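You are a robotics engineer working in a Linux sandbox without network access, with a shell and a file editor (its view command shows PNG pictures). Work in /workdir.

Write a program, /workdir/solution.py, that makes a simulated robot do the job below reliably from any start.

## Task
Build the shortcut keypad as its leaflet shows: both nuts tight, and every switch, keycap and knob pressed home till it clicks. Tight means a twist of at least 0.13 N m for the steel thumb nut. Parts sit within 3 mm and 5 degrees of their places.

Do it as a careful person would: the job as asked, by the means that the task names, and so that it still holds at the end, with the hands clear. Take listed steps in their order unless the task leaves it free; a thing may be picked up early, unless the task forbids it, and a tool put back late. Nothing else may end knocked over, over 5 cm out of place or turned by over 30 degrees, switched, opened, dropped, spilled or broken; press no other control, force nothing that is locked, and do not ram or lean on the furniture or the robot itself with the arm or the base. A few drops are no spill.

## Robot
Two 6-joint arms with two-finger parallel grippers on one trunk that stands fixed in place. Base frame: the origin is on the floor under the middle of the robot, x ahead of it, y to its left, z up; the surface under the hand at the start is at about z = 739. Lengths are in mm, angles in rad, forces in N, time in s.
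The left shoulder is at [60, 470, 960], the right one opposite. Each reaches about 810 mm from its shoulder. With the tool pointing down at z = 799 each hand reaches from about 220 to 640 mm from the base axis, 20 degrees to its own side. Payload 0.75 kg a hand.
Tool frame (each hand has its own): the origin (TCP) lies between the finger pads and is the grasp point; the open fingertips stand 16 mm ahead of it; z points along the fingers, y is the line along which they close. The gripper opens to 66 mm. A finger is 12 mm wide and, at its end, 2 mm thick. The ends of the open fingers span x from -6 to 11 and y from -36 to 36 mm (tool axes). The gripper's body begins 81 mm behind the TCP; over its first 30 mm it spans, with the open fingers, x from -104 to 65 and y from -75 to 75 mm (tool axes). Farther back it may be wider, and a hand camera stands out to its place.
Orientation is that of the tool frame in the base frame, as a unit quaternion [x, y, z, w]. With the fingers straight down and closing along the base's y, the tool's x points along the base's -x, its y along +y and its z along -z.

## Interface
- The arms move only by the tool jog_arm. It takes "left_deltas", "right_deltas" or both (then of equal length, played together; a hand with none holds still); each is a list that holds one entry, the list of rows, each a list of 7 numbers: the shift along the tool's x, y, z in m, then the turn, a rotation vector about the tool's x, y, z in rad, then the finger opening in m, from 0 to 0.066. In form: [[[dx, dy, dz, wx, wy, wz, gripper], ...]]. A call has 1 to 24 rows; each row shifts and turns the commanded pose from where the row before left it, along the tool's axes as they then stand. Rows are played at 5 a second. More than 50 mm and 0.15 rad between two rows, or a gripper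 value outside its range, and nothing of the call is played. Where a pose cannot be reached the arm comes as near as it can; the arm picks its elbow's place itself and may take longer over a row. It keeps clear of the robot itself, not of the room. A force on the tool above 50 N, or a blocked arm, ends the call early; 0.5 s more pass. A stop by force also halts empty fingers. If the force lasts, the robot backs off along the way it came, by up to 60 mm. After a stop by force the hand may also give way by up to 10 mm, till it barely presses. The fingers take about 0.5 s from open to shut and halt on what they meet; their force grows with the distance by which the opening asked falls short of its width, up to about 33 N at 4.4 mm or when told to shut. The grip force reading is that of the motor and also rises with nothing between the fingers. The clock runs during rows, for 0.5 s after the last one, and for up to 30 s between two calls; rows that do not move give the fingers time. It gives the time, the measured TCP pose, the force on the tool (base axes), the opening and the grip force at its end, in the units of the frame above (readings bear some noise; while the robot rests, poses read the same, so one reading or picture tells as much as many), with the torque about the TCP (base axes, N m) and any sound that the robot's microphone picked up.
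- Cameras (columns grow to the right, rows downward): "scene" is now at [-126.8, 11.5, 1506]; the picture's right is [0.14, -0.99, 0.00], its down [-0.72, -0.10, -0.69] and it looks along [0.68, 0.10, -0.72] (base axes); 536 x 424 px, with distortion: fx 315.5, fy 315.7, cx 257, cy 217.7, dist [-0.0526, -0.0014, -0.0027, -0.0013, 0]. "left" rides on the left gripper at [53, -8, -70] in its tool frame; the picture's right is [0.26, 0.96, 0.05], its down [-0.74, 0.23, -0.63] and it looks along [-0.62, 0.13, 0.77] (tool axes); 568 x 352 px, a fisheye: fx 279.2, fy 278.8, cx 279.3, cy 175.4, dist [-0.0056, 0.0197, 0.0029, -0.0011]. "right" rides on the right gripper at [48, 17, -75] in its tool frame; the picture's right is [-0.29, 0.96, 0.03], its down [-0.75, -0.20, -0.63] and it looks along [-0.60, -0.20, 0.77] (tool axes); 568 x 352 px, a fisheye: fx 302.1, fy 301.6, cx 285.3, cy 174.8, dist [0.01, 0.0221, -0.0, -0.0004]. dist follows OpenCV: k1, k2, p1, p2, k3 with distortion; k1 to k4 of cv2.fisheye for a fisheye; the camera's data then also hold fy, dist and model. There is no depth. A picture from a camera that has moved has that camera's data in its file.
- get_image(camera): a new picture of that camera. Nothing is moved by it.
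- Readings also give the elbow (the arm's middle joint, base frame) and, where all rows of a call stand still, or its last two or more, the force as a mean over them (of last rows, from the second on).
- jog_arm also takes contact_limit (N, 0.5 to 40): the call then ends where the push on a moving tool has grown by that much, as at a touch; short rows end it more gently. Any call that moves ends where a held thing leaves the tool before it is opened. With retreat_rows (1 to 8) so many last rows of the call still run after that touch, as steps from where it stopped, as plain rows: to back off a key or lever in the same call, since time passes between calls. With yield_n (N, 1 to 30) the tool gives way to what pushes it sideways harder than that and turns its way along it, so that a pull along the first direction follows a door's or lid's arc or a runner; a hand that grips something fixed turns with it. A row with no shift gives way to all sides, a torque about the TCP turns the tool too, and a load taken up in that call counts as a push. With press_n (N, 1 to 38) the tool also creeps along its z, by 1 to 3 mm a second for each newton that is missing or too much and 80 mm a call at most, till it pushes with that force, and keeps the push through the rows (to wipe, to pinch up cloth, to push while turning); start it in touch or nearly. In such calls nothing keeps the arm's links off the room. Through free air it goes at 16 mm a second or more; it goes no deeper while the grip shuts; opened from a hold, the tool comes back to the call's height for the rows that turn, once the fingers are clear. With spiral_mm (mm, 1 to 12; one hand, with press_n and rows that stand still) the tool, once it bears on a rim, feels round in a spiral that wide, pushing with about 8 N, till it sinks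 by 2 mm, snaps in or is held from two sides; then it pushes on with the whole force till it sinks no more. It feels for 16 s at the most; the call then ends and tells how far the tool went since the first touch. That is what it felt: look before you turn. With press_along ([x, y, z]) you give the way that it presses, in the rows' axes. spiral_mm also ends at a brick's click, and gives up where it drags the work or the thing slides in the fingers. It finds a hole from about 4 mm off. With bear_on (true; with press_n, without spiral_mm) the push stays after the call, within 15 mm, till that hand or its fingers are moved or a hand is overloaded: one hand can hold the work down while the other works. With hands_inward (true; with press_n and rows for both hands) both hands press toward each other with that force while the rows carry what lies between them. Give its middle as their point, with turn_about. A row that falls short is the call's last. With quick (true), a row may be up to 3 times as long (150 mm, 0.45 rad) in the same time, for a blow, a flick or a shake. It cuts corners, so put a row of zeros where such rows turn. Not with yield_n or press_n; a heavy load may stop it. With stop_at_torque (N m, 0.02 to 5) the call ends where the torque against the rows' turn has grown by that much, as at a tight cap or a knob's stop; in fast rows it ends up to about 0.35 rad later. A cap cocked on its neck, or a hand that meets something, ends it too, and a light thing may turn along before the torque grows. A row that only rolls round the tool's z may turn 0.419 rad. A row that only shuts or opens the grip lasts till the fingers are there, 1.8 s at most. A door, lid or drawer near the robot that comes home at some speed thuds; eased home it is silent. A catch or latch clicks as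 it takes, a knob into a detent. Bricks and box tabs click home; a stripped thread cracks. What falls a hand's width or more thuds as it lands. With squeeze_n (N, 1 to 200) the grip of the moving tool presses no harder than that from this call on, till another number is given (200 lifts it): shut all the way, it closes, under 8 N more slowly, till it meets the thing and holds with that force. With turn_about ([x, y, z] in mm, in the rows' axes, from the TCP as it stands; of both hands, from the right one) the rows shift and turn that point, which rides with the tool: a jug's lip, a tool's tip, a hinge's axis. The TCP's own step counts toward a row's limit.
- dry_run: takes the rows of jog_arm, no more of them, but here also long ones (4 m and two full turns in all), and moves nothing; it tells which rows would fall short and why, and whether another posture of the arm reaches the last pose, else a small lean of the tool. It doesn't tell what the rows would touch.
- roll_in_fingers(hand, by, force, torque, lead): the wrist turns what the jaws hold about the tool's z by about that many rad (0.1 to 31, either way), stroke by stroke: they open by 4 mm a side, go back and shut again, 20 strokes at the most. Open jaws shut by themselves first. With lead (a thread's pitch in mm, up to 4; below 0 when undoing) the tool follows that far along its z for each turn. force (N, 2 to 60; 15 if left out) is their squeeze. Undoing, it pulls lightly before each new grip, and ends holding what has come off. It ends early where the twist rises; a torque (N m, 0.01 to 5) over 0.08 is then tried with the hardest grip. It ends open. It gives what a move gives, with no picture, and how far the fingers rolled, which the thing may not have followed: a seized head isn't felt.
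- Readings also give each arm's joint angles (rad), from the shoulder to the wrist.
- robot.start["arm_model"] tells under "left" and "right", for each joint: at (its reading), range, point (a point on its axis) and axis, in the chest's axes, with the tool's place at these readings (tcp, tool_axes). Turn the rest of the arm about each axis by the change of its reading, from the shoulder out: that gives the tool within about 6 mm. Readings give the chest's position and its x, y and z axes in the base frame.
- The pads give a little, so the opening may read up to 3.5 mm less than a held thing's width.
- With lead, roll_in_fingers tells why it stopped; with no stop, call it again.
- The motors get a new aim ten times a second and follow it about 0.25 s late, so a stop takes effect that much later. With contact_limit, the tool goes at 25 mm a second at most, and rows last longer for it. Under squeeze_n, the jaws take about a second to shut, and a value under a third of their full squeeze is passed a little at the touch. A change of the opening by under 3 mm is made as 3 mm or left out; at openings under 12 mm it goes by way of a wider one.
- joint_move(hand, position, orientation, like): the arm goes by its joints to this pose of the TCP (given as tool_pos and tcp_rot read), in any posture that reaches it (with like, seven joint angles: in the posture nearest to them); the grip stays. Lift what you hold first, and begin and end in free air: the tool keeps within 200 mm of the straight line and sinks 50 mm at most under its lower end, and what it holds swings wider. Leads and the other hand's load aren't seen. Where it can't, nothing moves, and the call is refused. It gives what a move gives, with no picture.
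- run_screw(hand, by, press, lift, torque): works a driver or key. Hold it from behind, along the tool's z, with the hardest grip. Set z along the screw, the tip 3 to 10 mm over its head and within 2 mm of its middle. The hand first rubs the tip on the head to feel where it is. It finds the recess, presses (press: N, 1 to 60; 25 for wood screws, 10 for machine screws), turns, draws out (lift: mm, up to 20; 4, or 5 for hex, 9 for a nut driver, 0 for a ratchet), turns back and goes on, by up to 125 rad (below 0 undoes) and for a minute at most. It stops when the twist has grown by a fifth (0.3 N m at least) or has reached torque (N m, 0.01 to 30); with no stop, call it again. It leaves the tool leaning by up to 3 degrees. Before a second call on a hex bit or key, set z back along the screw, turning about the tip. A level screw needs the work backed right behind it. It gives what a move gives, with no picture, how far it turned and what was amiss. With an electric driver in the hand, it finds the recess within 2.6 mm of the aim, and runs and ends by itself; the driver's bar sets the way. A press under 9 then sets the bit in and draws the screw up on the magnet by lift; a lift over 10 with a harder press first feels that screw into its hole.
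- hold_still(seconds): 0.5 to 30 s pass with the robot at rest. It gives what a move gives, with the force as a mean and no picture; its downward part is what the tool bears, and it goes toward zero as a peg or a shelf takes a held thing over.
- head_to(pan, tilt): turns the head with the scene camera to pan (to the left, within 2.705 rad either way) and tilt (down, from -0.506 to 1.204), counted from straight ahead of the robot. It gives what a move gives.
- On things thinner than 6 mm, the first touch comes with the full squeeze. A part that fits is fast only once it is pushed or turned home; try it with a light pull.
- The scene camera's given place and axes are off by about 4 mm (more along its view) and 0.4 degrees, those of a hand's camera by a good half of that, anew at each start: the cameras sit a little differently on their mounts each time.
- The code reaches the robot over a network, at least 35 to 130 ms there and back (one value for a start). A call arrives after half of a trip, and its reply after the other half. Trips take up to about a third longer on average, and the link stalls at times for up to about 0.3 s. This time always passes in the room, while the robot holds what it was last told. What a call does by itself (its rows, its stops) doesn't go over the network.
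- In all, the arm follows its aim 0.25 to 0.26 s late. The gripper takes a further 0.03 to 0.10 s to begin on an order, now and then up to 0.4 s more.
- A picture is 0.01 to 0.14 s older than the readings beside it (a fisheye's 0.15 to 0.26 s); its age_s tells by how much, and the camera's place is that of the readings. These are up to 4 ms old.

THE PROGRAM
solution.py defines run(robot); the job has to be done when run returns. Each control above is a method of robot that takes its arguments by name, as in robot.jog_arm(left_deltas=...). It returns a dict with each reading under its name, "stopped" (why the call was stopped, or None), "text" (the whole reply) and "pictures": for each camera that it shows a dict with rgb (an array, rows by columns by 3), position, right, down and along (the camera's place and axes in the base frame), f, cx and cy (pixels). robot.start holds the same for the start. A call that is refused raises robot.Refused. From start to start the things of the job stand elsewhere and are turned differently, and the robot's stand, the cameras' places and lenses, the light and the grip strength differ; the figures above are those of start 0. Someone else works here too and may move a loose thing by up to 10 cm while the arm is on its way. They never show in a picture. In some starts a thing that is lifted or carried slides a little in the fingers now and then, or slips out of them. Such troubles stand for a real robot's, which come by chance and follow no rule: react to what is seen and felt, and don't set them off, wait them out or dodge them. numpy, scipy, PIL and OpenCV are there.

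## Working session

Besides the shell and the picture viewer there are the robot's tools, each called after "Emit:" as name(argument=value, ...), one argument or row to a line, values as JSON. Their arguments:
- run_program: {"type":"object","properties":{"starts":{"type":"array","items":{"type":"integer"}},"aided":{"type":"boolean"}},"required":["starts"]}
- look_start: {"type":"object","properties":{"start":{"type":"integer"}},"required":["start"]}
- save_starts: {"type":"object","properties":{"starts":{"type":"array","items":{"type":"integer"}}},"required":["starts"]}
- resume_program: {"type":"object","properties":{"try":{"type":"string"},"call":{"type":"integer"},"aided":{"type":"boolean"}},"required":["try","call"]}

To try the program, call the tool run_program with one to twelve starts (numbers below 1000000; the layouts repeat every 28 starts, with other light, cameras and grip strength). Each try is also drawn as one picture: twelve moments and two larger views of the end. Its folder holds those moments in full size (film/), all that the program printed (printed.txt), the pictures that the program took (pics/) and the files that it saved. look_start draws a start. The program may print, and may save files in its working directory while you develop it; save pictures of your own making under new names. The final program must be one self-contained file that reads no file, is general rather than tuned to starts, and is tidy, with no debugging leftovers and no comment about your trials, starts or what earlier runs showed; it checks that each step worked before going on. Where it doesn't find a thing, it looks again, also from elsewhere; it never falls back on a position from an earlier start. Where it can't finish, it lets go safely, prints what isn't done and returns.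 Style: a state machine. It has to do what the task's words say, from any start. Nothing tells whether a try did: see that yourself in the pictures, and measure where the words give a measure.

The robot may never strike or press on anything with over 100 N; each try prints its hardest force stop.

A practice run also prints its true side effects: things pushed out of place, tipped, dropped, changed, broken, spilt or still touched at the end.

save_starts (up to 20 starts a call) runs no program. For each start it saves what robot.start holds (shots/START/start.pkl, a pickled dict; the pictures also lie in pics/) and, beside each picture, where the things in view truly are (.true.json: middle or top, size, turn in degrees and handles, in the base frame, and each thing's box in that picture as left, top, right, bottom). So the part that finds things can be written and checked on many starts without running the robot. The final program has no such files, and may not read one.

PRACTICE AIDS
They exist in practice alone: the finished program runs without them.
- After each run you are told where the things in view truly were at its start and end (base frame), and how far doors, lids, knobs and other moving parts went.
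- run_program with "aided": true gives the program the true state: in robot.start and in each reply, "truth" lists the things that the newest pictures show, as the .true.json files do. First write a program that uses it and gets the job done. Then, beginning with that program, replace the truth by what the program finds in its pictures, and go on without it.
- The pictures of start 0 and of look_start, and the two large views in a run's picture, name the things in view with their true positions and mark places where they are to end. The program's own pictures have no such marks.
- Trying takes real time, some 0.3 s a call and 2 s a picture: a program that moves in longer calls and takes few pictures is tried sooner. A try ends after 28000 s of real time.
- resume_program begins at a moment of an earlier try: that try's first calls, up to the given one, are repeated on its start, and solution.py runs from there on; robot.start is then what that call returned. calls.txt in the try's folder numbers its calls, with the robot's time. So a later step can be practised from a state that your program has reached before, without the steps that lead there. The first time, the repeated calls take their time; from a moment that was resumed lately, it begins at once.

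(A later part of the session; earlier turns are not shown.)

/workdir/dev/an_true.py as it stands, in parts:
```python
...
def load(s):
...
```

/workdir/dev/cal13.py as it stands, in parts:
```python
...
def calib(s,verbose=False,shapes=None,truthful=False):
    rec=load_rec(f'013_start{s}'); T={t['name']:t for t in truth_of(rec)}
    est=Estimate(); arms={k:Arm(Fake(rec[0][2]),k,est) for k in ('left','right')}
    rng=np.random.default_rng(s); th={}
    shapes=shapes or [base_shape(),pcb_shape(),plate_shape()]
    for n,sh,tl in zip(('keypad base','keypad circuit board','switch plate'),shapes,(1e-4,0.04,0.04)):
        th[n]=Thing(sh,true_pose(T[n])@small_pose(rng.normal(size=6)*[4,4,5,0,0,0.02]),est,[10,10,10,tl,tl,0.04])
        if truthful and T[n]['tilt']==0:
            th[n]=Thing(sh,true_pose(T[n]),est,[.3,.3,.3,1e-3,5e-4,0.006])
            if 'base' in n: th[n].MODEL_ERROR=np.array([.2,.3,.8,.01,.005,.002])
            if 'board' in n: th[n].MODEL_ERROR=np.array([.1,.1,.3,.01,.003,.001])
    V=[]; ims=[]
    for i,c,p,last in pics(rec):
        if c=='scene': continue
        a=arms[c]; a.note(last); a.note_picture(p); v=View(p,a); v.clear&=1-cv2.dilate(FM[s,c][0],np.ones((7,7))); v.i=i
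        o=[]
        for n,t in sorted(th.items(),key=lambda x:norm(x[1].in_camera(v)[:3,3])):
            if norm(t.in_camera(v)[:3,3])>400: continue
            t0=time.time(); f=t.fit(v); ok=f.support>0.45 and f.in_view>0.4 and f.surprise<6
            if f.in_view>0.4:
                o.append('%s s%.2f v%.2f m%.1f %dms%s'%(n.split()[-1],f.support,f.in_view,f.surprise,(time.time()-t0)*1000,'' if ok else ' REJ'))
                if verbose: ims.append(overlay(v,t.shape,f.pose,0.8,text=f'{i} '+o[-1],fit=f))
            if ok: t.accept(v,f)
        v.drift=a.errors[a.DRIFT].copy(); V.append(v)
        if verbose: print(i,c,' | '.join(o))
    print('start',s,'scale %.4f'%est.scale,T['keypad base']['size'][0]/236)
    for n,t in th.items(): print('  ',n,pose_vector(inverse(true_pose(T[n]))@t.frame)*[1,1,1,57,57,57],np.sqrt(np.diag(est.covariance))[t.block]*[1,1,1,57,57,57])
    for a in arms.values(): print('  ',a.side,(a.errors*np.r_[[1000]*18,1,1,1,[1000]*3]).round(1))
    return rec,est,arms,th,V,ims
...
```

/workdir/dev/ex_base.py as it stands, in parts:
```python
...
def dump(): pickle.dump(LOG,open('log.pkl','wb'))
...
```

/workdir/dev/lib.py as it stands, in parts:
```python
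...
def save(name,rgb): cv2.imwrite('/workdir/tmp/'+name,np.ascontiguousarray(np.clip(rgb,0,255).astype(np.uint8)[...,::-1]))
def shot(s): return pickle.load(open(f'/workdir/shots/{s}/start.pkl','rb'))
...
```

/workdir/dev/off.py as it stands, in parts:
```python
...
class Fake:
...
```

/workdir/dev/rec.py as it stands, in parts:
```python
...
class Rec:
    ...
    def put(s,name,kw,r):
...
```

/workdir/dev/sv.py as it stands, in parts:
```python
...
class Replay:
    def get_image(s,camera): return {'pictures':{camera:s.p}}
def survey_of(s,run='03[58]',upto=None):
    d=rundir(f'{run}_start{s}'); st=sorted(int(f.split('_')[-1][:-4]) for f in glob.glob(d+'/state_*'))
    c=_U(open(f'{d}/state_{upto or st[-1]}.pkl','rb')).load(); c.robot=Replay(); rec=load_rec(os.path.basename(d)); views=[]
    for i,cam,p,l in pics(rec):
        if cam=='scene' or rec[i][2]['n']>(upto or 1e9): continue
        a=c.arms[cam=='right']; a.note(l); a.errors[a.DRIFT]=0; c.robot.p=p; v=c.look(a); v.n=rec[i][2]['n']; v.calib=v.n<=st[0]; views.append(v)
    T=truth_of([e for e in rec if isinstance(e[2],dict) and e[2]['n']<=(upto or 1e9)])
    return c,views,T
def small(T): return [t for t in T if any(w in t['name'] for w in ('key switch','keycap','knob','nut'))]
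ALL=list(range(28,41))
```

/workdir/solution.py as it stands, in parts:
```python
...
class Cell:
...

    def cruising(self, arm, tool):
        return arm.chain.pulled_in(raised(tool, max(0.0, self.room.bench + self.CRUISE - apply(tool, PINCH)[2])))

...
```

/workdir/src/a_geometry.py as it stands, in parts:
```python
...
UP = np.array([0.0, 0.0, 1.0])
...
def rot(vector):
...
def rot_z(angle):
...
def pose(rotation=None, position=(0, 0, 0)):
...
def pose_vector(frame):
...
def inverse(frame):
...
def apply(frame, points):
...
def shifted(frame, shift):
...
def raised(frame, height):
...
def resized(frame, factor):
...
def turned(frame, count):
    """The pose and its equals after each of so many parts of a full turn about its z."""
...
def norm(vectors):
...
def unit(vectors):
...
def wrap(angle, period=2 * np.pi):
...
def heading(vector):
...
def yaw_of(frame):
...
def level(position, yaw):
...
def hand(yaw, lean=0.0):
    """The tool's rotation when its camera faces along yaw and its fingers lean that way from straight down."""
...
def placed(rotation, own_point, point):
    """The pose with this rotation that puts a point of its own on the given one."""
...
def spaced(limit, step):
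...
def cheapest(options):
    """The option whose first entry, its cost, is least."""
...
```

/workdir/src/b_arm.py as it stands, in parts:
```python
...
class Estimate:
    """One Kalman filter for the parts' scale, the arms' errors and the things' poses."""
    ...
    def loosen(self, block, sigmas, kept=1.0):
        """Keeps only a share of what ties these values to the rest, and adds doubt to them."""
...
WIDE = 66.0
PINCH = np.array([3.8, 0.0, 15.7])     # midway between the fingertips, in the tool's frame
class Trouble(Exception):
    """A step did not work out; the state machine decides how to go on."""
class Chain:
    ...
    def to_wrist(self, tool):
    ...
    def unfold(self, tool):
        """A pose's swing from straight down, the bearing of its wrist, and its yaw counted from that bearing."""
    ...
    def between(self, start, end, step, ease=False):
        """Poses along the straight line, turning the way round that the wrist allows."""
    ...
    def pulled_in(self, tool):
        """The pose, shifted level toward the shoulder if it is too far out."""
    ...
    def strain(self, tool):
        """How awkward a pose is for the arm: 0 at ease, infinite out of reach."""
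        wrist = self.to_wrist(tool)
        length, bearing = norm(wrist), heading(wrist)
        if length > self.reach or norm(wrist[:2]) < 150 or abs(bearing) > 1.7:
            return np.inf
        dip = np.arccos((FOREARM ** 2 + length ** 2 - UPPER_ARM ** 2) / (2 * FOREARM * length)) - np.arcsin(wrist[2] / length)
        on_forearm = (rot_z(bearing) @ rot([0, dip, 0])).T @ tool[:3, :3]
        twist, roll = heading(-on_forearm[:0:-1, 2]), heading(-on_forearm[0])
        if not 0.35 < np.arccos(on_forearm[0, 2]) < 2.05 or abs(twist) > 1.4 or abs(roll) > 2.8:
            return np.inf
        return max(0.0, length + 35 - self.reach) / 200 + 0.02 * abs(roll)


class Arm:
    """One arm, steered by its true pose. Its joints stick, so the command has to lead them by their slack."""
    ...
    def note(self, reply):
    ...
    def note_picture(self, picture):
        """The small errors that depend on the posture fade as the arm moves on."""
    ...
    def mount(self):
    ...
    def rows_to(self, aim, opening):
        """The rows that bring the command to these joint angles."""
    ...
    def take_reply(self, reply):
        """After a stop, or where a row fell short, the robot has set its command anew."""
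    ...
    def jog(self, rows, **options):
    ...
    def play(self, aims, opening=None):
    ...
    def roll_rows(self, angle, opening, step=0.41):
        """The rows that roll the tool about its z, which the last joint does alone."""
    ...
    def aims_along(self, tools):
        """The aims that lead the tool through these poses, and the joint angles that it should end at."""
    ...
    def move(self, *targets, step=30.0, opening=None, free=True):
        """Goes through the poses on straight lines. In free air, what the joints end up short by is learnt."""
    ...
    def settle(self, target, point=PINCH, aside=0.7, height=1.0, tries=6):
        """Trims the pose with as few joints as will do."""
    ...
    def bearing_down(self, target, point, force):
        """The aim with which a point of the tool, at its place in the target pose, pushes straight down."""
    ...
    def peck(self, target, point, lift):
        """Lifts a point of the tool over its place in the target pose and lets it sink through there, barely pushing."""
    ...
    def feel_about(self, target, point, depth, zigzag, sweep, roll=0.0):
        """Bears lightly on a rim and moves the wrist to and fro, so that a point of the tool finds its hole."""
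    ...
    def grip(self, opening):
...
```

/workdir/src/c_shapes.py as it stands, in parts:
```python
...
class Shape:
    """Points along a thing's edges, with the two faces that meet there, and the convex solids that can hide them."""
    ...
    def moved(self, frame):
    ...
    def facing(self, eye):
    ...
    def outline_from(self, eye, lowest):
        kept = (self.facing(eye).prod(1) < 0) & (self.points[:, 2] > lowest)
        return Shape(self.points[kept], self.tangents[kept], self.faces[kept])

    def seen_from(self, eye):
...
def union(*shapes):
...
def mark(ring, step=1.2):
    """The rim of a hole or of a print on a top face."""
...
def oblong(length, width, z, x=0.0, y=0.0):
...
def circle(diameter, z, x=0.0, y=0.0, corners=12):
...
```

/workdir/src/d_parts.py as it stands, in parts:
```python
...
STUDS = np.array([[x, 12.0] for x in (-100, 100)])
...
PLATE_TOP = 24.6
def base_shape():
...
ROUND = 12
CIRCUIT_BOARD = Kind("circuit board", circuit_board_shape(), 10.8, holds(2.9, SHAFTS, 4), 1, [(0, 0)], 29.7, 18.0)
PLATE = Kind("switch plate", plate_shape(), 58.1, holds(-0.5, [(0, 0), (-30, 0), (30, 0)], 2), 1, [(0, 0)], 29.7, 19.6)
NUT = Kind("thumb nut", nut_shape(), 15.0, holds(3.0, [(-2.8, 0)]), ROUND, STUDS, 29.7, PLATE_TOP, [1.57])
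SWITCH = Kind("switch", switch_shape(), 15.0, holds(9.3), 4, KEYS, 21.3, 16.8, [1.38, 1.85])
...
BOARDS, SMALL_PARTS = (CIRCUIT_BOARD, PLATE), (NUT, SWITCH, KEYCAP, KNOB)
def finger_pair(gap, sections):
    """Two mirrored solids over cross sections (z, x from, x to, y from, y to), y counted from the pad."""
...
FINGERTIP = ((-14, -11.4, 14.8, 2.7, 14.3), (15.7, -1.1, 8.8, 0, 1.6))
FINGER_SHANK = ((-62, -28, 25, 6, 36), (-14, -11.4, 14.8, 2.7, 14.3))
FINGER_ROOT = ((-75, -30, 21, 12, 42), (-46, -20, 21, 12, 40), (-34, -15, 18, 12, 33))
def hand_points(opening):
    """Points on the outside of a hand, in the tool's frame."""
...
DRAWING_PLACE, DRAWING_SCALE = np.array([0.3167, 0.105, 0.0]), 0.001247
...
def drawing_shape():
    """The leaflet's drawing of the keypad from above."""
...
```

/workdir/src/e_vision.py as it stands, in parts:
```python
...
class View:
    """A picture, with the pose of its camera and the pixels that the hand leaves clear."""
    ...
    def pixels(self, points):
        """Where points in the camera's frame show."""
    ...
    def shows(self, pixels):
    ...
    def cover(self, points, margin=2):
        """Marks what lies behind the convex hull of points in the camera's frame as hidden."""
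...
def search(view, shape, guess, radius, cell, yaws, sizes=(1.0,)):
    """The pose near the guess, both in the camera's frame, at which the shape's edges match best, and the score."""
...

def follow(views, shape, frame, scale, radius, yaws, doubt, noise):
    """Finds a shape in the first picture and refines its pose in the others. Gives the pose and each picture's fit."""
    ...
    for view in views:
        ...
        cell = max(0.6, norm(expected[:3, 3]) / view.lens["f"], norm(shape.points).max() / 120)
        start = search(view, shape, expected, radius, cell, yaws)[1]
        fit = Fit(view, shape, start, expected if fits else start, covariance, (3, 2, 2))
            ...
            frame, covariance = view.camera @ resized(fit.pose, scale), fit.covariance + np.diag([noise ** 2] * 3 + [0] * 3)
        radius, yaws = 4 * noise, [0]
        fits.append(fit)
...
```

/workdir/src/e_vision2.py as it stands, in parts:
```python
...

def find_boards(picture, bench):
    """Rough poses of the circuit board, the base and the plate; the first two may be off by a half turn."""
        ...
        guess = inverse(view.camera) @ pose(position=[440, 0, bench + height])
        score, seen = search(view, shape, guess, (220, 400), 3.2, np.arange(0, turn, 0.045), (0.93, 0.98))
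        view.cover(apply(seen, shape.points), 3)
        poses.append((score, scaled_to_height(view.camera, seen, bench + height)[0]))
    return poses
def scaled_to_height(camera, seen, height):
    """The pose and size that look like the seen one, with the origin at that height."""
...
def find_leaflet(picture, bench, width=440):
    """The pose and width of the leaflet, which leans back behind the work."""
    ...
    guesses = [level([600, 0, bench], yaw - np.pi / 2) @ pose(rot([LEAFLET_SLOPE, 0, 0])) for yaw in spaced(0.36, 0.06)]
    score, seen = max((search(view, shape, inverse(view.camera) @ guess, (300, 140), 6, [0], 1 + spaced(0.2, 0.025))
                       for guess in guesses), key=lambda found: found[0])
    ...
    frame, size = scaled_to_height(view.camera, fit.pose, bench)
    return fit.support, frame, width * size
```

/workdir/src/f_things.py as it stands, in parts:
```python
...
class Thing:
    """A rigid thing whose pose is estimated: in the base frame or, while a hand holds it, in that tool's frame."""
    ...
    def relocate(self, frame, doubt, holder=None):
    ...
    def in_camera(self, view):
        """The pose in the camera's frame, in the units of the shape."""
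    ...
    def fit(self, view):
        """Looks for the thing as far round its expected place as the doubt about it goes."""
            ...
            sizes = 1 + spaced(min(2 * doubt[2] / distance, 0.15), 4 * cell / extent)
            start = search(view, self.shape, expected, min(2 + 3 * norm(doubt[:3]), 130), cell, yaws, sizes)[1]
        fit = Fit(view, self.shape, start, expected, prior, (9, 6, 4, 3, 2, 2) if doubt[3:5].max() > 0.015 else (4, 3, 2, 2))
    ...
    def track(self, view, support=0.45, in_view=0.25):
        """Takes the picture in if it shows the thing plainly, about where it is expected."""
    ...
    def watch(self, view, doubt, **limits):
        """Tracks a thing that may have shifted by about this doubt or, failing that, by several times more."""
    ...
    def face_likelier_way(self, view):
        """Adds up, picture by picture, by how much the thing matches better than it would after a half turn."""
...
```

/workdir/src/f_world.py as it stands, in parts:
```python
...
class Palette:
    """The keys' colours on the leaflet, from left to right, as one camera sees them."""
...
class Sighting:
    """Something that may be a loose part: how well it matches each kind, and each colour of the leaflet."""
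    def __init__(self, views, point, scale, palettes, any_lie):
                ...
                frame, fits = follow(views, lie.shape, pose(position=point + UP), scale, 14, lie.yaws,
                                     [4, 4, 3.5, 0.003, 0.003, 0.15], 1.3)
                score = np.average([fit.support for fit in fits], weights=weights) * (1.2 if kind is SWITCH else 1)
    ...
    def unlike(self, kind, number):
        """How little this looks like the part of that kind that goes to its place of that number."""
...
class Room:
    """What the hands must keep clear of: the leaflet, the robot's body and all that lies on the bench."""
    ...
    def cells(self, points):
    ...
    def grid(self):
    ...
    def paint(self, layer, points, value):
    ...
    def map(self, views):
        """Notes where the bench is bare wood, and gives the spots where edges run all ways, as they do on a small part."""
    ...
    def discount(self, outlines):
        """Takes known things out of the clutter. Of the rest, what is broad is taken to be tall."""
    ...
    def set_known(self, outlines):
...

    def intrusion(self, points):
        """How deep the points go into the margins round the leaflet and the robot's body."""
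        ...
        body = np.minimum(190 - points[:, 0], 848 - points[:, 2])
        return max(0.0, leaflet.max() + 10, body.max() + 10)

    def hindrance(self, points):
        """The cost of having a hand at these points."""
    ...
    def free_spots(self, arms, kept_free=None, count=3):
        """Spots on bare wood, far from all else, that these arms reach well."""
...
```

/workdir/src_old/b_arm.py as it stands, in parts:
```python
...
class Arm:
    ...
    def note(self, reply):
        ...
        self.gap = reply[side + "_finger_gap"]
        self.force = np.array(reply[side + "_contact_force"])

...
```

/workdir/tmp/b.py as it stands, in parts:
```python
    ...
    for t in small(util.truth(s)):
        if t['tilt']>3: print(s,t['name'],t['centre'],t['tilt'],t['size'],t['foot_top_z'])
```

```bash
cd /workdir && cat > src/g_cell.py <<'E'
# ---------------------------------------------------------------- the robot at its bench

class Cell:
    """The robot, what it knows of its workplace, and how it gets about there."""

    CRUISE = 72.0      # the fingertips' height over the bench on their way
    NUDGE = np.array([0.5, 0.5, 0.0, 0.0, 0.0, 0.005])          # what a touch may do to the keypad
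    SLIP = np.array([0.3, 0.3, 0.3, 0.015, 0.015, 0.012])       # and to a thing in the fingers

    def __init__(self, robot):
        self.robot = robot
        self.estimate = Estimate()
        self.arms = [Arm(robot, side, self.estimate) for side in ("left", "right")]
        self.room = Room()
        self.keypad = Thing(base_shape(), pose(), self.estimate, np.ones(6))
        self.boards = {kind: Thing(kind.shape, pose(), self.estimate, np.ones(6)) for kind in BOARDS}
        self.part = Thing(None, pose(), self.estimate, np.ones(6))
        self.palettes, self.sightings, self.surveys = {}, [], 0

    # getting about

    def other(self, arm):
        return self.arms[arm is self.arms[0]]

    def nearest_arm(self, point):
        return min(self.arms, key=lambda arm: norm(point - arm.chain.shoulder))

    def cruising(self, arm, tool):
        return arm.chain.pulled_in(raised(tool, max(0.0, self.room.bench + self.CRUISE - apply(tool, PINCH)[2])))

    def go(self, arm, target, **options):
        """Goes up, across and down, by way of the open middle of the bench where the straight way is too tight."""
        start, end, hull = self.cruising(arm, arm.tool), self.cruising(arm, target), hand_points(WIDE)
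        out, back = (arm.chain.pulled_in(shifted(tool, [np.clip(tool[0, 3], 320, 440) - tool[0, 3], 0, 0]))
                     for tool in (start, end))

        def tightness(route):
            return sum(self.room.intrusion(apply(tool, hull), 25) ** 2
                       for leg in zip(route, route[1:]) for tool in arm.chain.between(*leg, 25)[:-1])

        route = min(([start, end], [start, out, end], [start, back, end], [start, out, back, end]), key=tightness)
        arm.move(*route, target, **options)

    def park(self, arm):
        home = pose(hand(0.0), [320, arm.chain.sign * 440, 900])
        if norm(arm.tool[:3, 3] - home[:3, 3]) > 60:
            self.go(arm, home, step=40) if self.room.bench else arm.move(home, step=40)

    def travel(self, arm, target, **options):
        self.park(self.other(arm))
        self.go(arm, target, **options)

    # looking

    def look(self, arm, at_fingers=False):
        picture = self.robot.get_image(camera=arm.side)["pictures"][arm.side]
        arm.note_picture(picture)
        view = View(picture, arm)
        if at_fingers:
            tips = finger_pair(arm.gap, FINGERTIP).outline_from(arm.mount[:3, 3], FINGERTIP[0][0] + 0.5)
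            Thing(tips, pose(), self.estimate, [0.15, 0.15, 0.3, 0.002, 0.002, 0.002], arm, False).track(view)
        for sections in (FINGERTIP, FINGER_SHANK, FINGER_ROOT):
            for points in np.split(finger_pair(arm.gap, sections).points, 2):
                view.cover(apply(inverse(arm.mount), points))
        return view

    def view_of(self, point, distance, turn=0.0, lean=-0.1, slant=0.3, arm=None):
        """Looks at a point through the clear part of the picture, with the hand about as turned and leant as asked."""
        options, hull = [], hand_points(WIDE)
        arm = arm or self.nearest_arm(point)
        eye, bearing = arm.mount[:3, 3], heading(point - arm.chain.shoulder)
        for yaw, more, farther in itertools.product(spaced(2.0, 0.4), np.arange(-0.4, 0.9, 0.08), (0.0, 0.4, 0.8)):
            ray = unit(np.array([-np.tan(slant + farther / 2), eye[1] / (eye[2] - PINCH[2]), 1]))
            tool = placed(hand(bearing + turn + yaw, lean + more), eye + distance * (1 + farther) * ray, point)
            strain = arm.chain.strain(tool)
            if strain < np.inf:
                cost = 0.3 * strain + abs(more) + 0.2 * abs(yaw) + 2 * farther + self.room.intrusion(apply(tool, hull), 25) / 10
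                options.append((cost, tool))
        if not options:
            raise Trouble("a place is too far off to look at")
        self.travel(arm, self.cruising(arm, cheapest(options)[1]), opening=WIDE, step=35)
        return self.look(arm)

    def look_from_above(self):
        """Finds the big things with the head's camera, and with their help the errors of the arms."""
        for arm in self.arms:
            self.park(arm)
        self.robot.head_to(pan=0.0, tilt=0.9)
        picture = self.robot.get_image(camera="scene")["pictures"]["scene"]
        for thing, frame in zip((self.boards[CIRCUIT_BOARD], self.keypad, self.boards[PLATE]), find_boards(picture)):
            tilt = 1e-4 if thing is self.keypad else 0.05
            thing.relocate(frame, [12, 10, 10, tilt, tilt, 0.05])
        self.room.bench = BENCH
        self.room.leaflet, self.room.leaflet_width = find_leaflet(picture, BENCH)
        for arm in self.arms:
            self.calibrate(arm)
        self.room.leaflet, self.room.leaflet_width = find_leaflet(picture, self.room.bench)

    def calibrate(self, arm):
        """Looks at a board and at the base with the wrist bent many ways, which shows the errors of the joints."""
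        board = min(self.boards.values(), key=lambda thing: norm(thing.pose[:3, 3] - arm.chain.shoulder))
        poses = ((board, 0, 0, 0), (board, 0.9, 0, 0.4), (board, 2.2, 0.3, 0), (board, 1.2, -0.3, 0), (board, -1.2, 0, -0.4),
                 (board, -2.3, 0.1, 0.3), (self.keypad, -0.7, 0.2, 0), (self.keypad, 0.7, 0.3, 0))
        for number, (thing, roll, lean, side) in enumerate(poses):
            point = thing.pose[:3, 3]
            turn = rot_z(heading(point - arm.chain.shoulder)) @ rot([side, -lean, 0]) @ hand(roll)
            tool = self.cruising(arm, placed(turn, [-30, 0, 120], point))
            while self.room.intrusion(apply(tool, hand_points(WIDE)), 35) > 0 and tool[0, 3] > 400:
                tool = shifted(tool, [-10, 0, 0])
            if arm.chain.strain(shifted(tool, -10 * unit(arm.chain.to_wrist(tool)))) < np.inf:
                self.travel(arm, tool, step=35)
                self.track_big_things(self.look(arm, number < 2))

    def track_big_things(self, view):
        for thing in sorted((self.keypad, *self.boards.values()), key=lambda thing: norm(thing.in_camera(view)[:3, 3])):
            if norm(thing.in_camera(view)[:3, 3]) < 380:
                if thing.lead < 0.8:
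                    thing.face_likelier_way(view)
                thing.track(view)
        self.room.bench = self.keypad.frame[2, 3]

    def read_leaflet(self, arm):
        """Reads the keys' colours off the leaflet, and finds more nearly where it stands."""
        room = self.room
        for bearing in (0.0, -0.3 * arm.chain.sign, 0.2 * arm.chain.sign):
            guess = room.leaflet @ pose(position=DRAWING_PLACE * room.leaflet_width)
            view = self.view_of(guess[:3, 3], 230, bearing - heading(guess[:3, 3] - arm.chain.shoulder), 0.2, 0.75, arm)
            _, (fit,) = follow([view], drawing_shape(), guess, DRAWING_SCALE * room.leaflet_width, 80, spaced(0.06, 0.03),
                               [5, 5, 15, 0.03, 0.03, 0.03], sizes=1 + spaced(0.12, 0.03))
            if fit.support > 0.45 and fit.in_view > 0.9:
                self.palettes[arm] = Palette(view, fit.pose)
                return view
        raise Trouble("the leaflet can't be read")

    def survey(self):
        """Looks the whole bench over for loose parts, each time from other places."""
        room, views, number = self.room, [], self.surveys
        aside, turn = ([0, 0], [25, 50], [-25, -50])[number % 3], (0.0, 0.8, -0.8, 1.6)[number % 4]
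        self.surveys += 1
        for row, y in enumerate((-360, -180, 0, 180, 360)):
            for x in (250, 350, 450, 550, 660)[::(-1) ** row]:
                views.append(self.view_of(np.array([x + aside[0], y + aside[1], room.bench]), 240, turn))
                self.track_big_things(views[-1])
            if row % 2 and views[-1].arm not in self.palettes:
                views.append(self.read_leaflet(views[-1].arm))
        self.place_leaflet(views)
        spots = [np.r_[spot, room.bench] for spot in room.map(views)]
        found = [Sighting(views, spot, self.estimate.scale, self.palettes, number > 1) for spot in spots if self.is_open(spot)]
        earlier, self.sightings = self.sightings, []
        for sighting in sorted(found, key=lambda sighting: -sighting.score) + earlier:
            if sighting.score > 0.42 and all(norm(sighting.position - other.position) > 11 for other in self.sightings):
                self.sightings.append(sighting)

    def place_leaflet(self, views):
        room = self.room
        shape = mark(oblong(room.leaflet_width, 300, 0, y=150), 6)
        shape = shape.part(shape.points[:, 1] < 160)

        def shown(view):
            return view.shows(view.pixels(apply(inverse(view.camera) @ room.leaflet, shape.points))[None]).mean()

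        room.leaflet, _ = follow(sorted(views, key=shown)[:-7:-1], shape, room.leaflet, 1.0, 35, spaced(0.02, 0.02),
                                 [10, 10, 10, 0.003, 0.03, 0.02], 4.0)

    def is_open(self, spot):
        """Whether a loose part can lie there in the open."""
        covered = any((np.abs(apply(inverse(thing.pose), spot)[:2]) < thing.scale * np.array([112, 26])).all()
                      for thing in (self.keypad, *self.boards.values()))
        near = norm(spot - self.nearest_arm(spot).chain.shoulder) < 790 and abs(spot[1]) < 520
        return near and not covered and self.room.intrusion(spot[None] + 9 * UP, -10) == 0

    def inspect(self, position):
        """Takes a close look at what lies there, from two sides."""
        views = [self.view_of(position + 8 * UP, 160, turn) for turn in (-0.5, 0.5)]
        spot = np.r_[position[:2], self.room.bench]
        sighting = Sighting(views, spot, self.estimate.scale, self.palettes, True)
        self.forget(position)
        self.forget(sighting.position)
        self.sightings.append(sighting)
        return sighting

    def forget(self, position):
        self.sightings = [sighting for sighting in self.sightings if norm((sighting.position - position)[:2]) > 10]

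    def locate(self, thing):
        """Finds the keypad or a board again, which someone may have moved."""
        loose = np.array([1, 1, 0, 0, 0, 1]) if thing is self.keypad else np.ones(6)
        for turn in (0.0, 0.8, -0.8):
            view = self.view_of(thing.pose[:3, 3], 260, turn)
            if thing.watch(view, self.NUDGE):
                return
            thing.loosen(loose * [35, 35, 8, 0.03, 0.03, 0.25])
            if thing.track(view, 0.5, 0.4):
                thing.watch(self.view_of(thing.pose[:3, 3], 220, turn + 0.7), self.NUDGE)
                return
        raise Trouble("a big part is not to be found")

    def look_at_work(self, arm, held=None):
        """Sees how the held thing sits in the fingers, and where the keypad is."""
        view = self.look(arm)
        if held:
            held.watch(view, self.SLIP, support=0.4, in_view=0.15)
            view.cover(apply(held.in_camera(view), held.shape.points))
        if not self.keypad.watch(view, self.NUDGE, support=0.4, in_view=0.05):
            raise Trouble("the keypad is not where it was")

    def outline(self, frame, margin, height=0.0):
        return apply(frame, oblong(236 * self.estimate.scale + 2 * margin, 68 * self.estimate.scale + 2 * margin, height))


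E
cat > src/h_job.py <<'E'
# ---------------------------------------------------------------- planning

LEANS = np.r_[np.arange(-0.7, 0.85, 0.1)]


def grasps(lie, scale, leans=LEANS):
    """The tool's poses in a part's frame with which it can be taken as it lies, each with its lean."""
    return [(resized(inverse(lie.pose) @ hold, scale) @ placed(hand(0.0, lean), PINCH, 4 * abs(np.sin(lean)) * UP), lean)
            for hold in lie.holds for lean in leans]


def plan_carry(cell, arm, lie, frame, targets, on_keypad):
    """The cheapest way for an arm to bring a part from its frame to one of the targets: cost, arm, source, grasp, target."""
    room, kind, scale = cell.room, lie.kind, cell.estimate.scale
    hull = hand_points(opening_for(kind))
    sources = [turn @ resized(lie.pose, scale) for turn in turned(frame, lie.symmetry)]
    best = (np.inf, arm, None, None, None)

    def cost(tool, on_bench):
        strain = arm.chain.strain(tool) + 0.5 * np.arccos(np.clip(-tool[2, 2], -1, 1)) ** 2
        if strain == np.inf:
            return strain
        if on_bench:
            return strain + room.hindrance(apply(tool, hull)) + cell.blocked_near(tool)
        if kind is NUT:
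            strain += 0.1 * abs(arm.chain.unfold(tool)[2] - 2.2)
        return strain + (room.intrusion(apply(tool, hull)) / 8) ** 2

    for grasp, lean in grasps(lie, scale, [0.0] if kind is NUT and on_keypad else LEANS):
        taking, source = cheapest((cost(source @ grasp, True), source) for source in sources)
        taking += (0.8 * abs(lean) if on_keypad else 0.0) + norm(grasp[:2, 3]) / 400
        if taking < best[0]:
            putting, target = cheapest((cost(target @ grasp, not on_keypad) + extra, target) for extra, target in targets)
            best = cheapest([best, (taking + putting, arm, source, grasp, target)])
    return best


def opening_for(kind):
    return min(kind.width + 13, WIDE)


def plan_keypad(cell, parts):
    """The best place for the keypad that it can be slid to, the area that it sweeps, and the parts in its way."""
    room, frame = cell.room, cell.keypad.pose
    blocked = room.cluttered.copy()
    for board in cell.boards.values():
        room.paint(blocked, cell.outline(board.pose, 12), 1)
    room.paint(blocked, cell.outline(frame, 7), 0)
    askew, options = wrap(np.pi / 2 - yaw_of(frame), np.pi), []
    for x, y, turn in itertools.product(range(-140, 50, 10), range(-160, 170, 10), (0, askew)):
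        goal = level(frame[:3, 3] + [x, y, 0], yaw_of(frame) + turn)
        studs = apply(goal, np.c_[STUDS, [0, 0]] * cell.estimate.scale)
        cost = room.intrusion(studs + 150 * UP, 110) / 10 + max(0.0, 380 - goal[0, 3]) / 50
        for arm, stud in zip(cell.arms, sorted(studs, key=lambda stud: -stud[1])):
            to_stud, to_middle = norm((np.array([stud, goal[:3, 3]]) - arm.chain.shoulder)[:, :2]) - arm.chain.reach
            cost += max(0.0, to_stud + 25) / 40 + max(0.0, to_stud + 5) / 5 + max(0.0, to_middle) / 120
        swept, in_way = np.vstack([cell.outline(frame, 4), cell.outline(goal, 26)]), []
        if x or y or turn:
            hull = cv2.convexHull(swept[:, :2].astype(np.float32))
            in_way = [part for part in parts if cv2.pointPolygonTest(hull, part.position[:2].tolist(), True) > -8]
            cost += 0.3 + np.hypot(x, y) / 1000 + 0.1 * abs(turn) + 0.2 * len(in_way)
        options.append((cost, goal, swept, in_way))
    best = (np.inf,)
    for cost, goal, swept, in_way in sorted(options, key=lambda option: option[0]):
        if cost < best[0]:
            path = room.paint(0 * blocked, np.vstack([cell.outline(frame, 0), cell.outline(goal, 6)]), 1)
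            best = cheapest([best, (cost + cv2.sumElems(path * blocked)[0] / 60, goal, swept, in_way)])
    return best[1:]


# ---------------------------------------------------------------- the job

class State(enum.Enum):
    LOOK_ROUND = enum.auto()
    SURVEY = enum.auto()
    CHOOSE = enum.auto()
    MAKE_ROOM = enum.auto()
    SLIDE = enum.auto()
    FIND = enum.auto()
    PLAN = enum.auto()
    PICK = enum.auto()
    SET_DOWN = enum.auto()
    CARRY = enum.auto()
    THREAD = enum.auto()
    SEAT = enum.auto()
    SCREW = enum.auto()
    PRESS = enum.auto()
    TICK_OFF = enum.auto()
    RECOVER = enum.auto()
    FINISH = enum.auto()


class Step:
    """One part that has to go to one place."""

    def __init__(self, kind, number):
        self.kind, self.number, self.place = kind, number, kind.places[number]
        self.setbacks = 0

    def __str__(self):
        return self.kind.name + (f" {self.number + 1}" if len(self.kind.places) > 1 else "")


class Job:
    """The state machine. Each state is the method of its name, which gives the next state."""

    PATIENCE = 8

    def __init__(self, robot):
        self.cell = Cell(robot)
        self.keypad, self.room = self.cell.keypad, self.cell.room
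        self.steps = [Step(kind, number) for kind in BOARDS + SMALL_PARTS for number in range(len(kind.places))]
        self.step = self.steps[0]       # the step whose part is being handled
        self.state = State.LOOK_ROUND
        self.arm = self.thing = self.sighting = self.grasp = self.target = None
        self.goal = self.kept_free = self.placed_for = None
        self.direct = False

    def run(self):
        while self.state:
            try:
                self.state = getattr(self, self.state.name.lower())()
            except (Trouble, self.cell.robot.Refused) as trouble:
                print(f"{self.step}: {trouble}")
                self.step.setbacks += 1
                self.state = State.RECOVER if self.step.setbacks < self.PATIENCE else State.FINISH

    def loose_parts(self):
        """Which sighting is the part of which step."""
        steps, sightings = [step for step in self.steps if step.kind in SMALL_PARTS], self.cell.sightings
        costs = [[sighting.unlike(step.kind, step.number) for sighting in sightings] + [1.05] * len(steps) for step in steps]
        return {steps[i]: sightings[j] for i, j in zip(*linear_sum_assignment(costs)) if j < len(sightings)}

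    def seat_pose(self, height):
        """The tool's pose with which the held part is over its place, at this height."""
        return self.keypad.at(*self.step.place, height) @ self.target @ inverse(self.thing.frame)

    def height_of(self, point):
        return apply(inverse(self.keypad.pose), point)[2] / self.keypad.scale

    def holding(self):
        return self.arm.opening == 0 and -5 < self.arm.gap - self.step.kind.width * self.keypad.scale < 2.5

    def let_go(self, rise=35.0):
        self.arm.grip(self.arm.gap + 7)
        self.thing.relocate(self.thing.pose, [1, 1, 1, 0.02, 0.02, 0.01])
        self.arm.move(raised(self.arm.tool, rise), step=10, free=False)

    def look_round(self):
        self.cell.look_from_above()
        return State.SURVEY

    def survey(self):
        cell = self.cell
        cell.survey()
        self.room.discount([cell.outline(thing.pose, 9) for thing in (self.keypad, *cell.boards.values())]
                           + [circle(36, 0) + part.position for part in self.loose_parts().values()])
        return State.CHOOSE

    def choose(self):
        if not self.steps:
            return State.FINISH
        self.step, self.kept_free = self.steps[0], None
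        return State.MAKE_ROOM if self.step.kind in (CIRCUIT_BOARD, NUT) and self.placed_for is not self.step.kind else State.FIND

    def make_room(self):
        """The keypad has to stand where both arms reach it; parts in its way are put aside first."""
        frame, parts = self.keypad.pose, self.loose_parts()
        self.goal, swept, in_way = plan_keypad(self.cell, parts.values())
        near = max(norm((frame[:3, 3] - arm.chain.shoulder)[:2]) for arm in self.cell.arms) < 660
        if norm(self.goal - frame).max() < 0.02 or near and self.step.kind in BOARDS:
            self.placed_for = self.step.kind
            return State.FIND
        if not in_way:
            return State.SLIDE
        self.step, self.kept_free = next(step for step in parts if parts[step] in in_way), swept
        return State.FIND

    def slide(self):
        """Each hand takes a stud, and together they slide the keypad over the bench."""
        cell, keypad, arms = self.cell, self.keypad, self.cell.arms
        floor, corner = 18.6 if CIRCUIT_BOARD in cell.boards else PLATE_TOP + 0.3, PINCH + [2, 0, 0]
        hull, holds = hand_points(20), []
        for arm, stud in zip(arms, sorted(STUDS, key=lambda stud: -keypad.at(*stud)[1, 3])):
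            bearing = heading(keypad.at(*stud)[:3, 3] - arm.chain.shoulder) - yaw_of(keypad.pose)
            options = []
            for yaw, lean in itertools.product(spaced(0.6, 0.2), np.arange(0.1, 0.86, 0.05)):
                hold = placed(hand(bearing + yaw, lean), corner, np.r_[stud, floor + 3 * np.sin(lean)] * keypad.scale)
                options.append((lean + sum(arm.chain.strain(tool) + self.room.intrusion(apply(tool, hull)) / 10
                                           for tool in (keypad.pose @ hold, self.goal @ hold)), hold))
            holds.append(cheapest(options)[1])
        cell.park(arms[1])
        for arm, hold in zip(arms, holds):
            cell.go(arm, raised(keypad.pose @ hold, 25), opening=20)
            cell.look_at_work(arm)
            arm.move(keypad.pose @ hold, step=8)
            arm.settle(keypad.pose @ hold, corner, 1.0, 0.8, 4)
            arm.grip(0)
        start, count = keypad.pose, 18
        shift, turn = self.goal[:3, 3] - start[:3, 3], wrap(yaw_of(self.goal) - yaw_of(start))
        path = [level(start[:3, 3] + share * shift, yaw_of(start) + share * turn) for share in np.arange(1, count + 1) / count]
        rows = {arm.side + "_deltas": [[row for aim in arm.aims_along(frame @ hold for frame in path)[0]
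                                        for row in arm.rows_to(aim, 0)]] for arm, hold in zip(arms, holds)}
        reply = cell.robot.jog_arm(**rows)
        for arm in arms:
            arm.take_reply(reply)
        for arm in arms:
            arm.grip(20)
            arm.move(cell.cruising(arm, arm.tool), step=12, free=False)
        keypad.frame = self.goal
        keypad.loosen(8 * cell.NUDGE)
        cell.locate(keypad)
        if norm(keypad.pose[:3, 3] - self.goal[:3, 3]) > 15:
            raise Trouble("the keypad did not come along")
        return State.CHOOSE

    def find(self):
        if self.step.kind in BOARDS:
            self.cell.locate(self.cell.boards[self.step.kind])
            return State.PLAN
        inspected = []
        while (sighting := self.loose_parts().get(self.step)) and len(inspected) < 6:
            if sighting in inspected:
                self.sighting = sighting
                return State.PLAN
            inspected.append(self.cell.inspect(sighting.position))
        self.step.setbacks += 1.5
        return State.SURVEY if self.step.setbacks < self.PATIENCE else State.FINISH

    def plan(self):
        """A part goes straight to its place if it can; else it is first set down upright where that is easy."""
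        cell, step, kind = self.cell, self.step, self.step.kind
        if kind in BOARDS:
            self.thing, self.sighting = cell.boards[kind], None
            lie, frame = kind.lies[0], self.thing.pose
        else:
            self.thing = cell.part
            _, lie, frame, _ = self.sighting.matches[kind]
        self.room.set_known([cell.outline(self.keypad.pose, 2, 18), cell.outline(self.keypad.pose, -5, 36)]
                            + [cell.outline(board.pose, -2, 8) for board in cell.boards.values() if board is not self.thing]
                            + [circle(25, 15) + part.position for part in self.loose_parts().values() if part is not self.sighting])
        seat, options = self.keypad.at(*step.place, kind.rim), []
        for arm in cell.arms:
            if self.kept_free is None and not lie.tip:
                options.append((*plan_carry(cell, arm, lie, frame, [(0.0, at) for at in turned(seat, kind.symmetry)], True), True))
        detour = 0.45 + 0.5 * step.setbacks
        for arm in cell.arms:
            if kind in SMALL_PARTS and min((option[0] for option in options), default=np.inf) > detour:
                rest = resized(kind.lies[int(lie.tip > 3)].pose, cell.estimate.scale)
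                spots = self.room.free_spots({arm, cell.nearest_arm(seat[:3, 3])}, self.kept_free)
                targets = [(0.05 * rank + 2 * abs(tilt), raised(at, 8 * abs(tilt)) @ rest @ pose(rot([0, tilt, 0])))
                           for rank, spot in enumerate(spots) for at in turned(pose(position=spot), ROUND)
                           for tilt in (spaced(0.4, 0.2) if lie.tip else [0])]
                cost, *way = plan_carry(cell, arm, lie, frame, targets, False)
                options.append((cost + detour, *way, False))
        cost, self.arm, source, self.grasp, target, self.direct = cheapest(options)
        if cost > 12:
            raise Trouble("no hand gets at it")
        self.target = inverse(seat) @ target if self.direct else target
        if kind in SMALL_PARTS:
            self.thing.shape = kind.shape
            self.thing.relocate(source, [1.5, 1.5, 1.2, 0.003, 0.003, 0.05 * (kind.symmetry != ROUND) + 0.001])
        return State.PICK

    def pick(self):
        cell, arm, thing, kind = self.cell, self.arm, self.thing, self.step.kind

        def correct():
            return thing.watch(cell.look(arm), [0.3, 0.3, 0.2, 0, 0, 0], support=0.4, in_view=0.2)

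        cell.travel(arm, raised(thing.pose @ self.grasp, 45), opening=opening_for(kind))
        seen = correct()
        arm.move(raised(thing.pose @ self.grasp, 22), step=12)
        if not correct() and not seen:
            raise Trouble("it is no longer there")
        arm.settle(raised(thing.pose @ self.grasp, 22), aside=2.0, height=4.0, tries=3)
        arm.move(raised(thing.pose @ self.grasp, 0.5), step=8)
        correct()
        if arm.miss(thing.pose @ self.grasp, PINCH)[2] < -8 or not arm.settle(thing.pose @ self.grasp, aside=1.2, height=0.9):
            if norm(arm.miss(thing.pose @ self.grasp, PINCH)[:3]) > 2.5:
                cell.blocked.append(thing.pose @ self.grasp)
                raise Trouble("the hand does not get down to it")
        frame = inverse(arm.tool) @ thing.pose
        arm.grip(0)
        if not self.holding():
            raise Trouble("the fingers missed it")
        thing.relocate(shifted(frame, [0, -apply(frame, self.grasp[:3, 3])[1], 0]), [0.8, 0.8, 0.8, 0.025, 0.025, 0.025], arm)
        if self.sighting:
            cell.forget(self.sighting.position)
        arm.move(raised(arm.tool, 25), step=10, free=False)
        return State.CARRY if self.direct else State.SET_DOWN

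    def set_down(self):
        cell, arm, thing = self.cell, self.arm, self.thing
        cell.travel(arm, raised(self.target @ inverse(thing.frame), 15))
        thing.watch(cell.look(arm), cell.SLIP, support=0.4, in_view=0.15)
        tool, point = self.target @ inverse(thing.frame), thing.frame[:3, 3]
        arm.move(raised(tool, 3), step=5)
        arm.peck(tool, point, 3)
        position = thing.pose[:3, 3]
        self.let_go()
        cell.inspect(position)
        self.step.setbacks += 0.5
        return State.CHOOSE

    def carry(self):
        cell, arm, kind = self.cell, self.arm, self.step.kind
        if kind in BOARDS:
            cell.travel(arm, shifted(self.seat_pose(50), self.keypad.pose[:3, :3] @ [0, -35, 0]))
        else:
            cell.travel(arm, self.seat_pose(kind.rim + 22))
        cell.look_at_work(arm, self.thing)
        arm.move(self.seat_pose(kind.rim + (14 if kind in BOARDS else 8)), step=12)
        cell.look_at_work(arm, self.thing)
        if not self.holding():
            raise Trouble("it has slipped")
        return State.THREAD if kind in BOARDS else State.SEAT

    def thread(self):
        """Brings a board's holes onto the studs, the one that the camera sees first."""
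        cell, arm, board, keypad, kind = self.cell, self.arm, self.thing, self.keypad, self.step.kind
        near, far = sorted(STUDS, key=lambda stud: apply(board.frame, np.r_[stud, 0])[0])
        hole = np.r_[near, 0] * keypad.scale

        def over(height):
            dip = pose(rot([0, 0.025 * np.sign(near[0]), 0]))
            return keypad.at(*near, height) @ dip @ pose(position=-hole) @ inverse(board.frame)

        def height(stud):
            return self.height_of(board.at(*stud)[:3, 3])

        arm.move(over(kind.rim + 4.5), step=8)
        arm.settle(over(kind.rim + 4.5), apply(board.frame, hole))
        for attempt in range(12):
            cell.look_at_work(arm, board)
            way = (-1) ** attempt
            if height(near) > kind.rim - 1.8:
                arm.feel_about(over(kind.rim), apply(board.frame, hole), 3 + 0.3 * attempt, 0.014, 0.012 * way)
            elif height(far) > kind.rim - 2.5:
                arm.feel_about(over(height(near)), apply(board.frame, hole), 3, 0.008, 0, 0.03 * way)
            else:
                break
        else:
            raise Trouble("it does not go onto the studs")
        arm.move(self.seat_pose(kind.home), step=2, free=False)
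        self.let_go(60)
        cell.look_at_work(arm)
        if not board.watch(cell.look(arm), cell.SLIP) or max(height(near), height(far)) > kind.home + 1.6:
            raise Trouble("it does not lie flat")
        return State.TICK_OFF

    def seat(self):
        """Lowers a small part gently until it sinks into its seat."""
        cell, arm, kind = self.cell, self.arm, self.step.kind
        bias, self.clicks = np.zeros(3), arm.clicks
        for attempt in range(10):
            point = self.thing.frame[:3, 3]
            arm.peck(shifted(self.seat_pose(kind.rim), bias), point, 5 if kind is SWITCH else 3)
            miss = arm.miss(self.seat_pose(kind.rim), point)
            if kind is NUT:
                arm.feel_about(self.seat_pose(kind.rim), point, 3, 0.010, 0.008 * (-1) ** attempt)
            cell.look_at_work(arm, self.thing)
            now = arm.miss(self.seat_pose(kind.rim), self.thing.frame[:3, 3])
            if now[2] > (0.8 if kind is NUT else 1.5) and norm(now[:2]) < 1.3 or arm.clicks > self.clicks:
                return State.SCREW if kind is NUT else State.PRESS
            bias[:2] = np.clip(bias[:2] + 0.6 * miss[:2], -3, 3)
        raise Trouble("it does not sink into its seat")

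    def press(self):
        arm, point = self.arm, self.thing.frame[:3, 3]
        for force in (8, 16, 24, 31, 37):
            if arm.clicks == self.clicks:
                arm.press(point, force - 4, force)
        arm.press(point, 0)
        self.let_go()
        if arm.clicks == self.clicks:
            raise Trouble("it did not click")
        return State.TICK_OFF

    def screw(self):
        """Runs the nut down stroke by stroke, while the other hand keeps the keypad from turning along."""
        cell, arm, keypad, place = self.cell, self.arm, self.keypad, self.step.place
        helper, point = cell.other(arm), np.array([1.0, 0.0, PINCH[2]])
        rolled = 0.0

        def left_to_roll():
            return 2.5 + arm.chain.sign * arm.joints[5]

        def take_again(stroke):
            arm.jog(arm.roll_rows(0, 25) * 3 + arm.roll_rows(left_to_roll() - stroke, 25))
            tool = placed(arm.tool[:3, :3], point, keypad.at(*place, max(28.2 - 0.08 * rolled, PLATE_TOP) + 2.6)[:3, 3])
            arm.settle(tool, point, 0.8, 1.0, 4)
            idle = arm.twist
            arm.grip(0)
            if not self.holding():
                raise Trouble("it has come off the stud")
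            return idle

        rolled += left_to_roll()
        arm.jog(arm.roll_rows(rolled, 0))
        arm.grip(25)
        self.thing.relocate(self.thing.pose, np.ones(6))
        spot = keypad.at(-0.76 * place[0], 6, PLATE_TOP)[:3, 3]
        tool = placed(hand(heading(spot - helper.chain.shoulder), 0.45), PINCH, spot)
        cell.go(helper, raised(tool, 8), opening=0)
        helper.settle(raised(tool, 5), aside=1.5, height=2)
        for force in (3, 12):
            helper.play([helper.bearing_down(raised(tool, 2), PINCH, force)] * 2)
        cell.look_at_work(arm)
        tight = False
        while not tight:
            if rolled > 90:
                raise Trouble("it does not get tight")
            take_again(5.0)
            rolled += left_to_roll()
            stopped = arm.jog(arm.roll_rows(left_to_roll(), 0), stop_at_torque=0.1)
            rolled -= left_to_roll()
            if stopped or arm.twist > 0.14:
                idle, twists = take_again(3.0), [0.0]
                while len(twists) < 12 and not tight:
                    arm.jog(arm.roll_rows(0.12, 0) + arm.roll_rows(0, 0) * 3)
                    twists.append(arm.twist - max(idle, 0.03))
                    tight = min(twists[-2:]) > 0.17
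        arm.jog(arm.roll_rows(-0.03, 0))
        self.let_go()
        helper.move(cell.cruising(helper, helper.tool), step=10, free=False)
        return State.TICK_OFF

    def tick_off(self):
        step = self.steps.pop(0)
        self.keypad.shape = union(self.keypad.shape, step.kind.shape.at(*step.place, step.kind.home))
        self.cell.boards.pop(step.kind, None)
        return State.SURVEY if step.kind is PLATE else State.CHOOSE

    def recover(self):
        """Frees the hands and makes sure of the keypad; a part that is still held is tried again or set down."""
        cell, held = self.cell, self.thing and self.thing.holder and self.holding()
        for arm in cell.arms:
            if not (held and arm is self.arm):
                arm.grip(max(arm.opening, arm.gap + 7))
            arm.move(cell.cruising(arm, arm.tool), step=10, free=False)
        if held:
            return State.CARRY if self.direct else State.SET_DOWN
        if self.thing and self.thing.holder:
            self.thing.relocate(self.thing.pose, [10, 10, 10, 0.05, 0.05, 0.1])
        cell.locate(self.keypad)
        return State.CHOOSE if len(cell.palettes) == 2 else State.LOOK_ROUND

    def finish(self):
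        for arm in self.cell.arms:
            arm.grip(max(arm.opening, arm.gap + 7))
            self.cell.park(arm)
        if self.steps:
            print("Not done:", ", ".join(map(str, self.steps)))


def run(robot):
    Job(robot).run()
E
python3 - <<'E'
def sub(p,*pairs):
    s=open(p).read()
    for a,b in zip(pairs[::2],pairs[1::2]):
        assert a in s,(p,a); s=s.replace(a,b)
    open(p,'w').write(s)
import inspect
open('dev/ed.py','w').write('''def sub(p,*pairs):
    import glob
    p=glob.glob('/workdir/src/'+p+'*')[0] if '/' not in p else p
    s=open(p).read()
    for a,b in zip(pairs[::2],pairs[1::2]):
        assert a in s,(p,a); s=s.replace(a,b)
    open(p,'w').write(s)
def block(p,start,end,new):
    import glob
    p=glob.glob('/workdir/src/'+p+'*')[0]
    s=open(p).read(); a=s.index(start); b=s.index(end,a+1); open(p,'w').write(s[:a]+new+s[b:])
''')
sub('src/f_world.py','def intrusion(self, points):','def intrusion(self, points, margin=10.0):','leaflet.max() + 10, body.max() + 10','leaflet.max() + margin, body.max() + min(margin, 10)')
sub('src/e_vision.py','doubt, noise):','doubt, noise=1.3, sizes=(1.0,)):','cell, yaws)[1]','cell, yaws, sizes)[1]','radius, yaws = 4 * noise, [0]','radius, yaws, sizes = 4 * noise, [0], [1]')
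sub('src/f_world.py','0.15], 1.3)','0.15])')
sub('src/e_vision2.py','def find_boards(picture, bench):','BENCH = 739.0      # about the height of the bench\n\n\ndef find_boards(picture, bench=BENCH):','score, seen = search(view, shape, guess','_, seen = search(view, shape, guess','poses.append((score, scaled_to_height(view.camera, seen, bench + height)[0]))','poses.append(scaled_to_height(view.camera, seen, bench + height)[0])','return fit.support, frame, width * size','return frame, width * size','score, seen = max','_, seen = max')
sub('src/c_shapes.py','''        kept = (self.facing(eye).prod(1) < 0) & (self.points[:, 2] > lowest)
        return Shape(self.points[kept], self.tangents[kept], self.faces[kept])
''','''        return self.part((self.facing(eye).prod(1) < 0) & (self.points[:, 2] > lowest))

    def part(self, kept):
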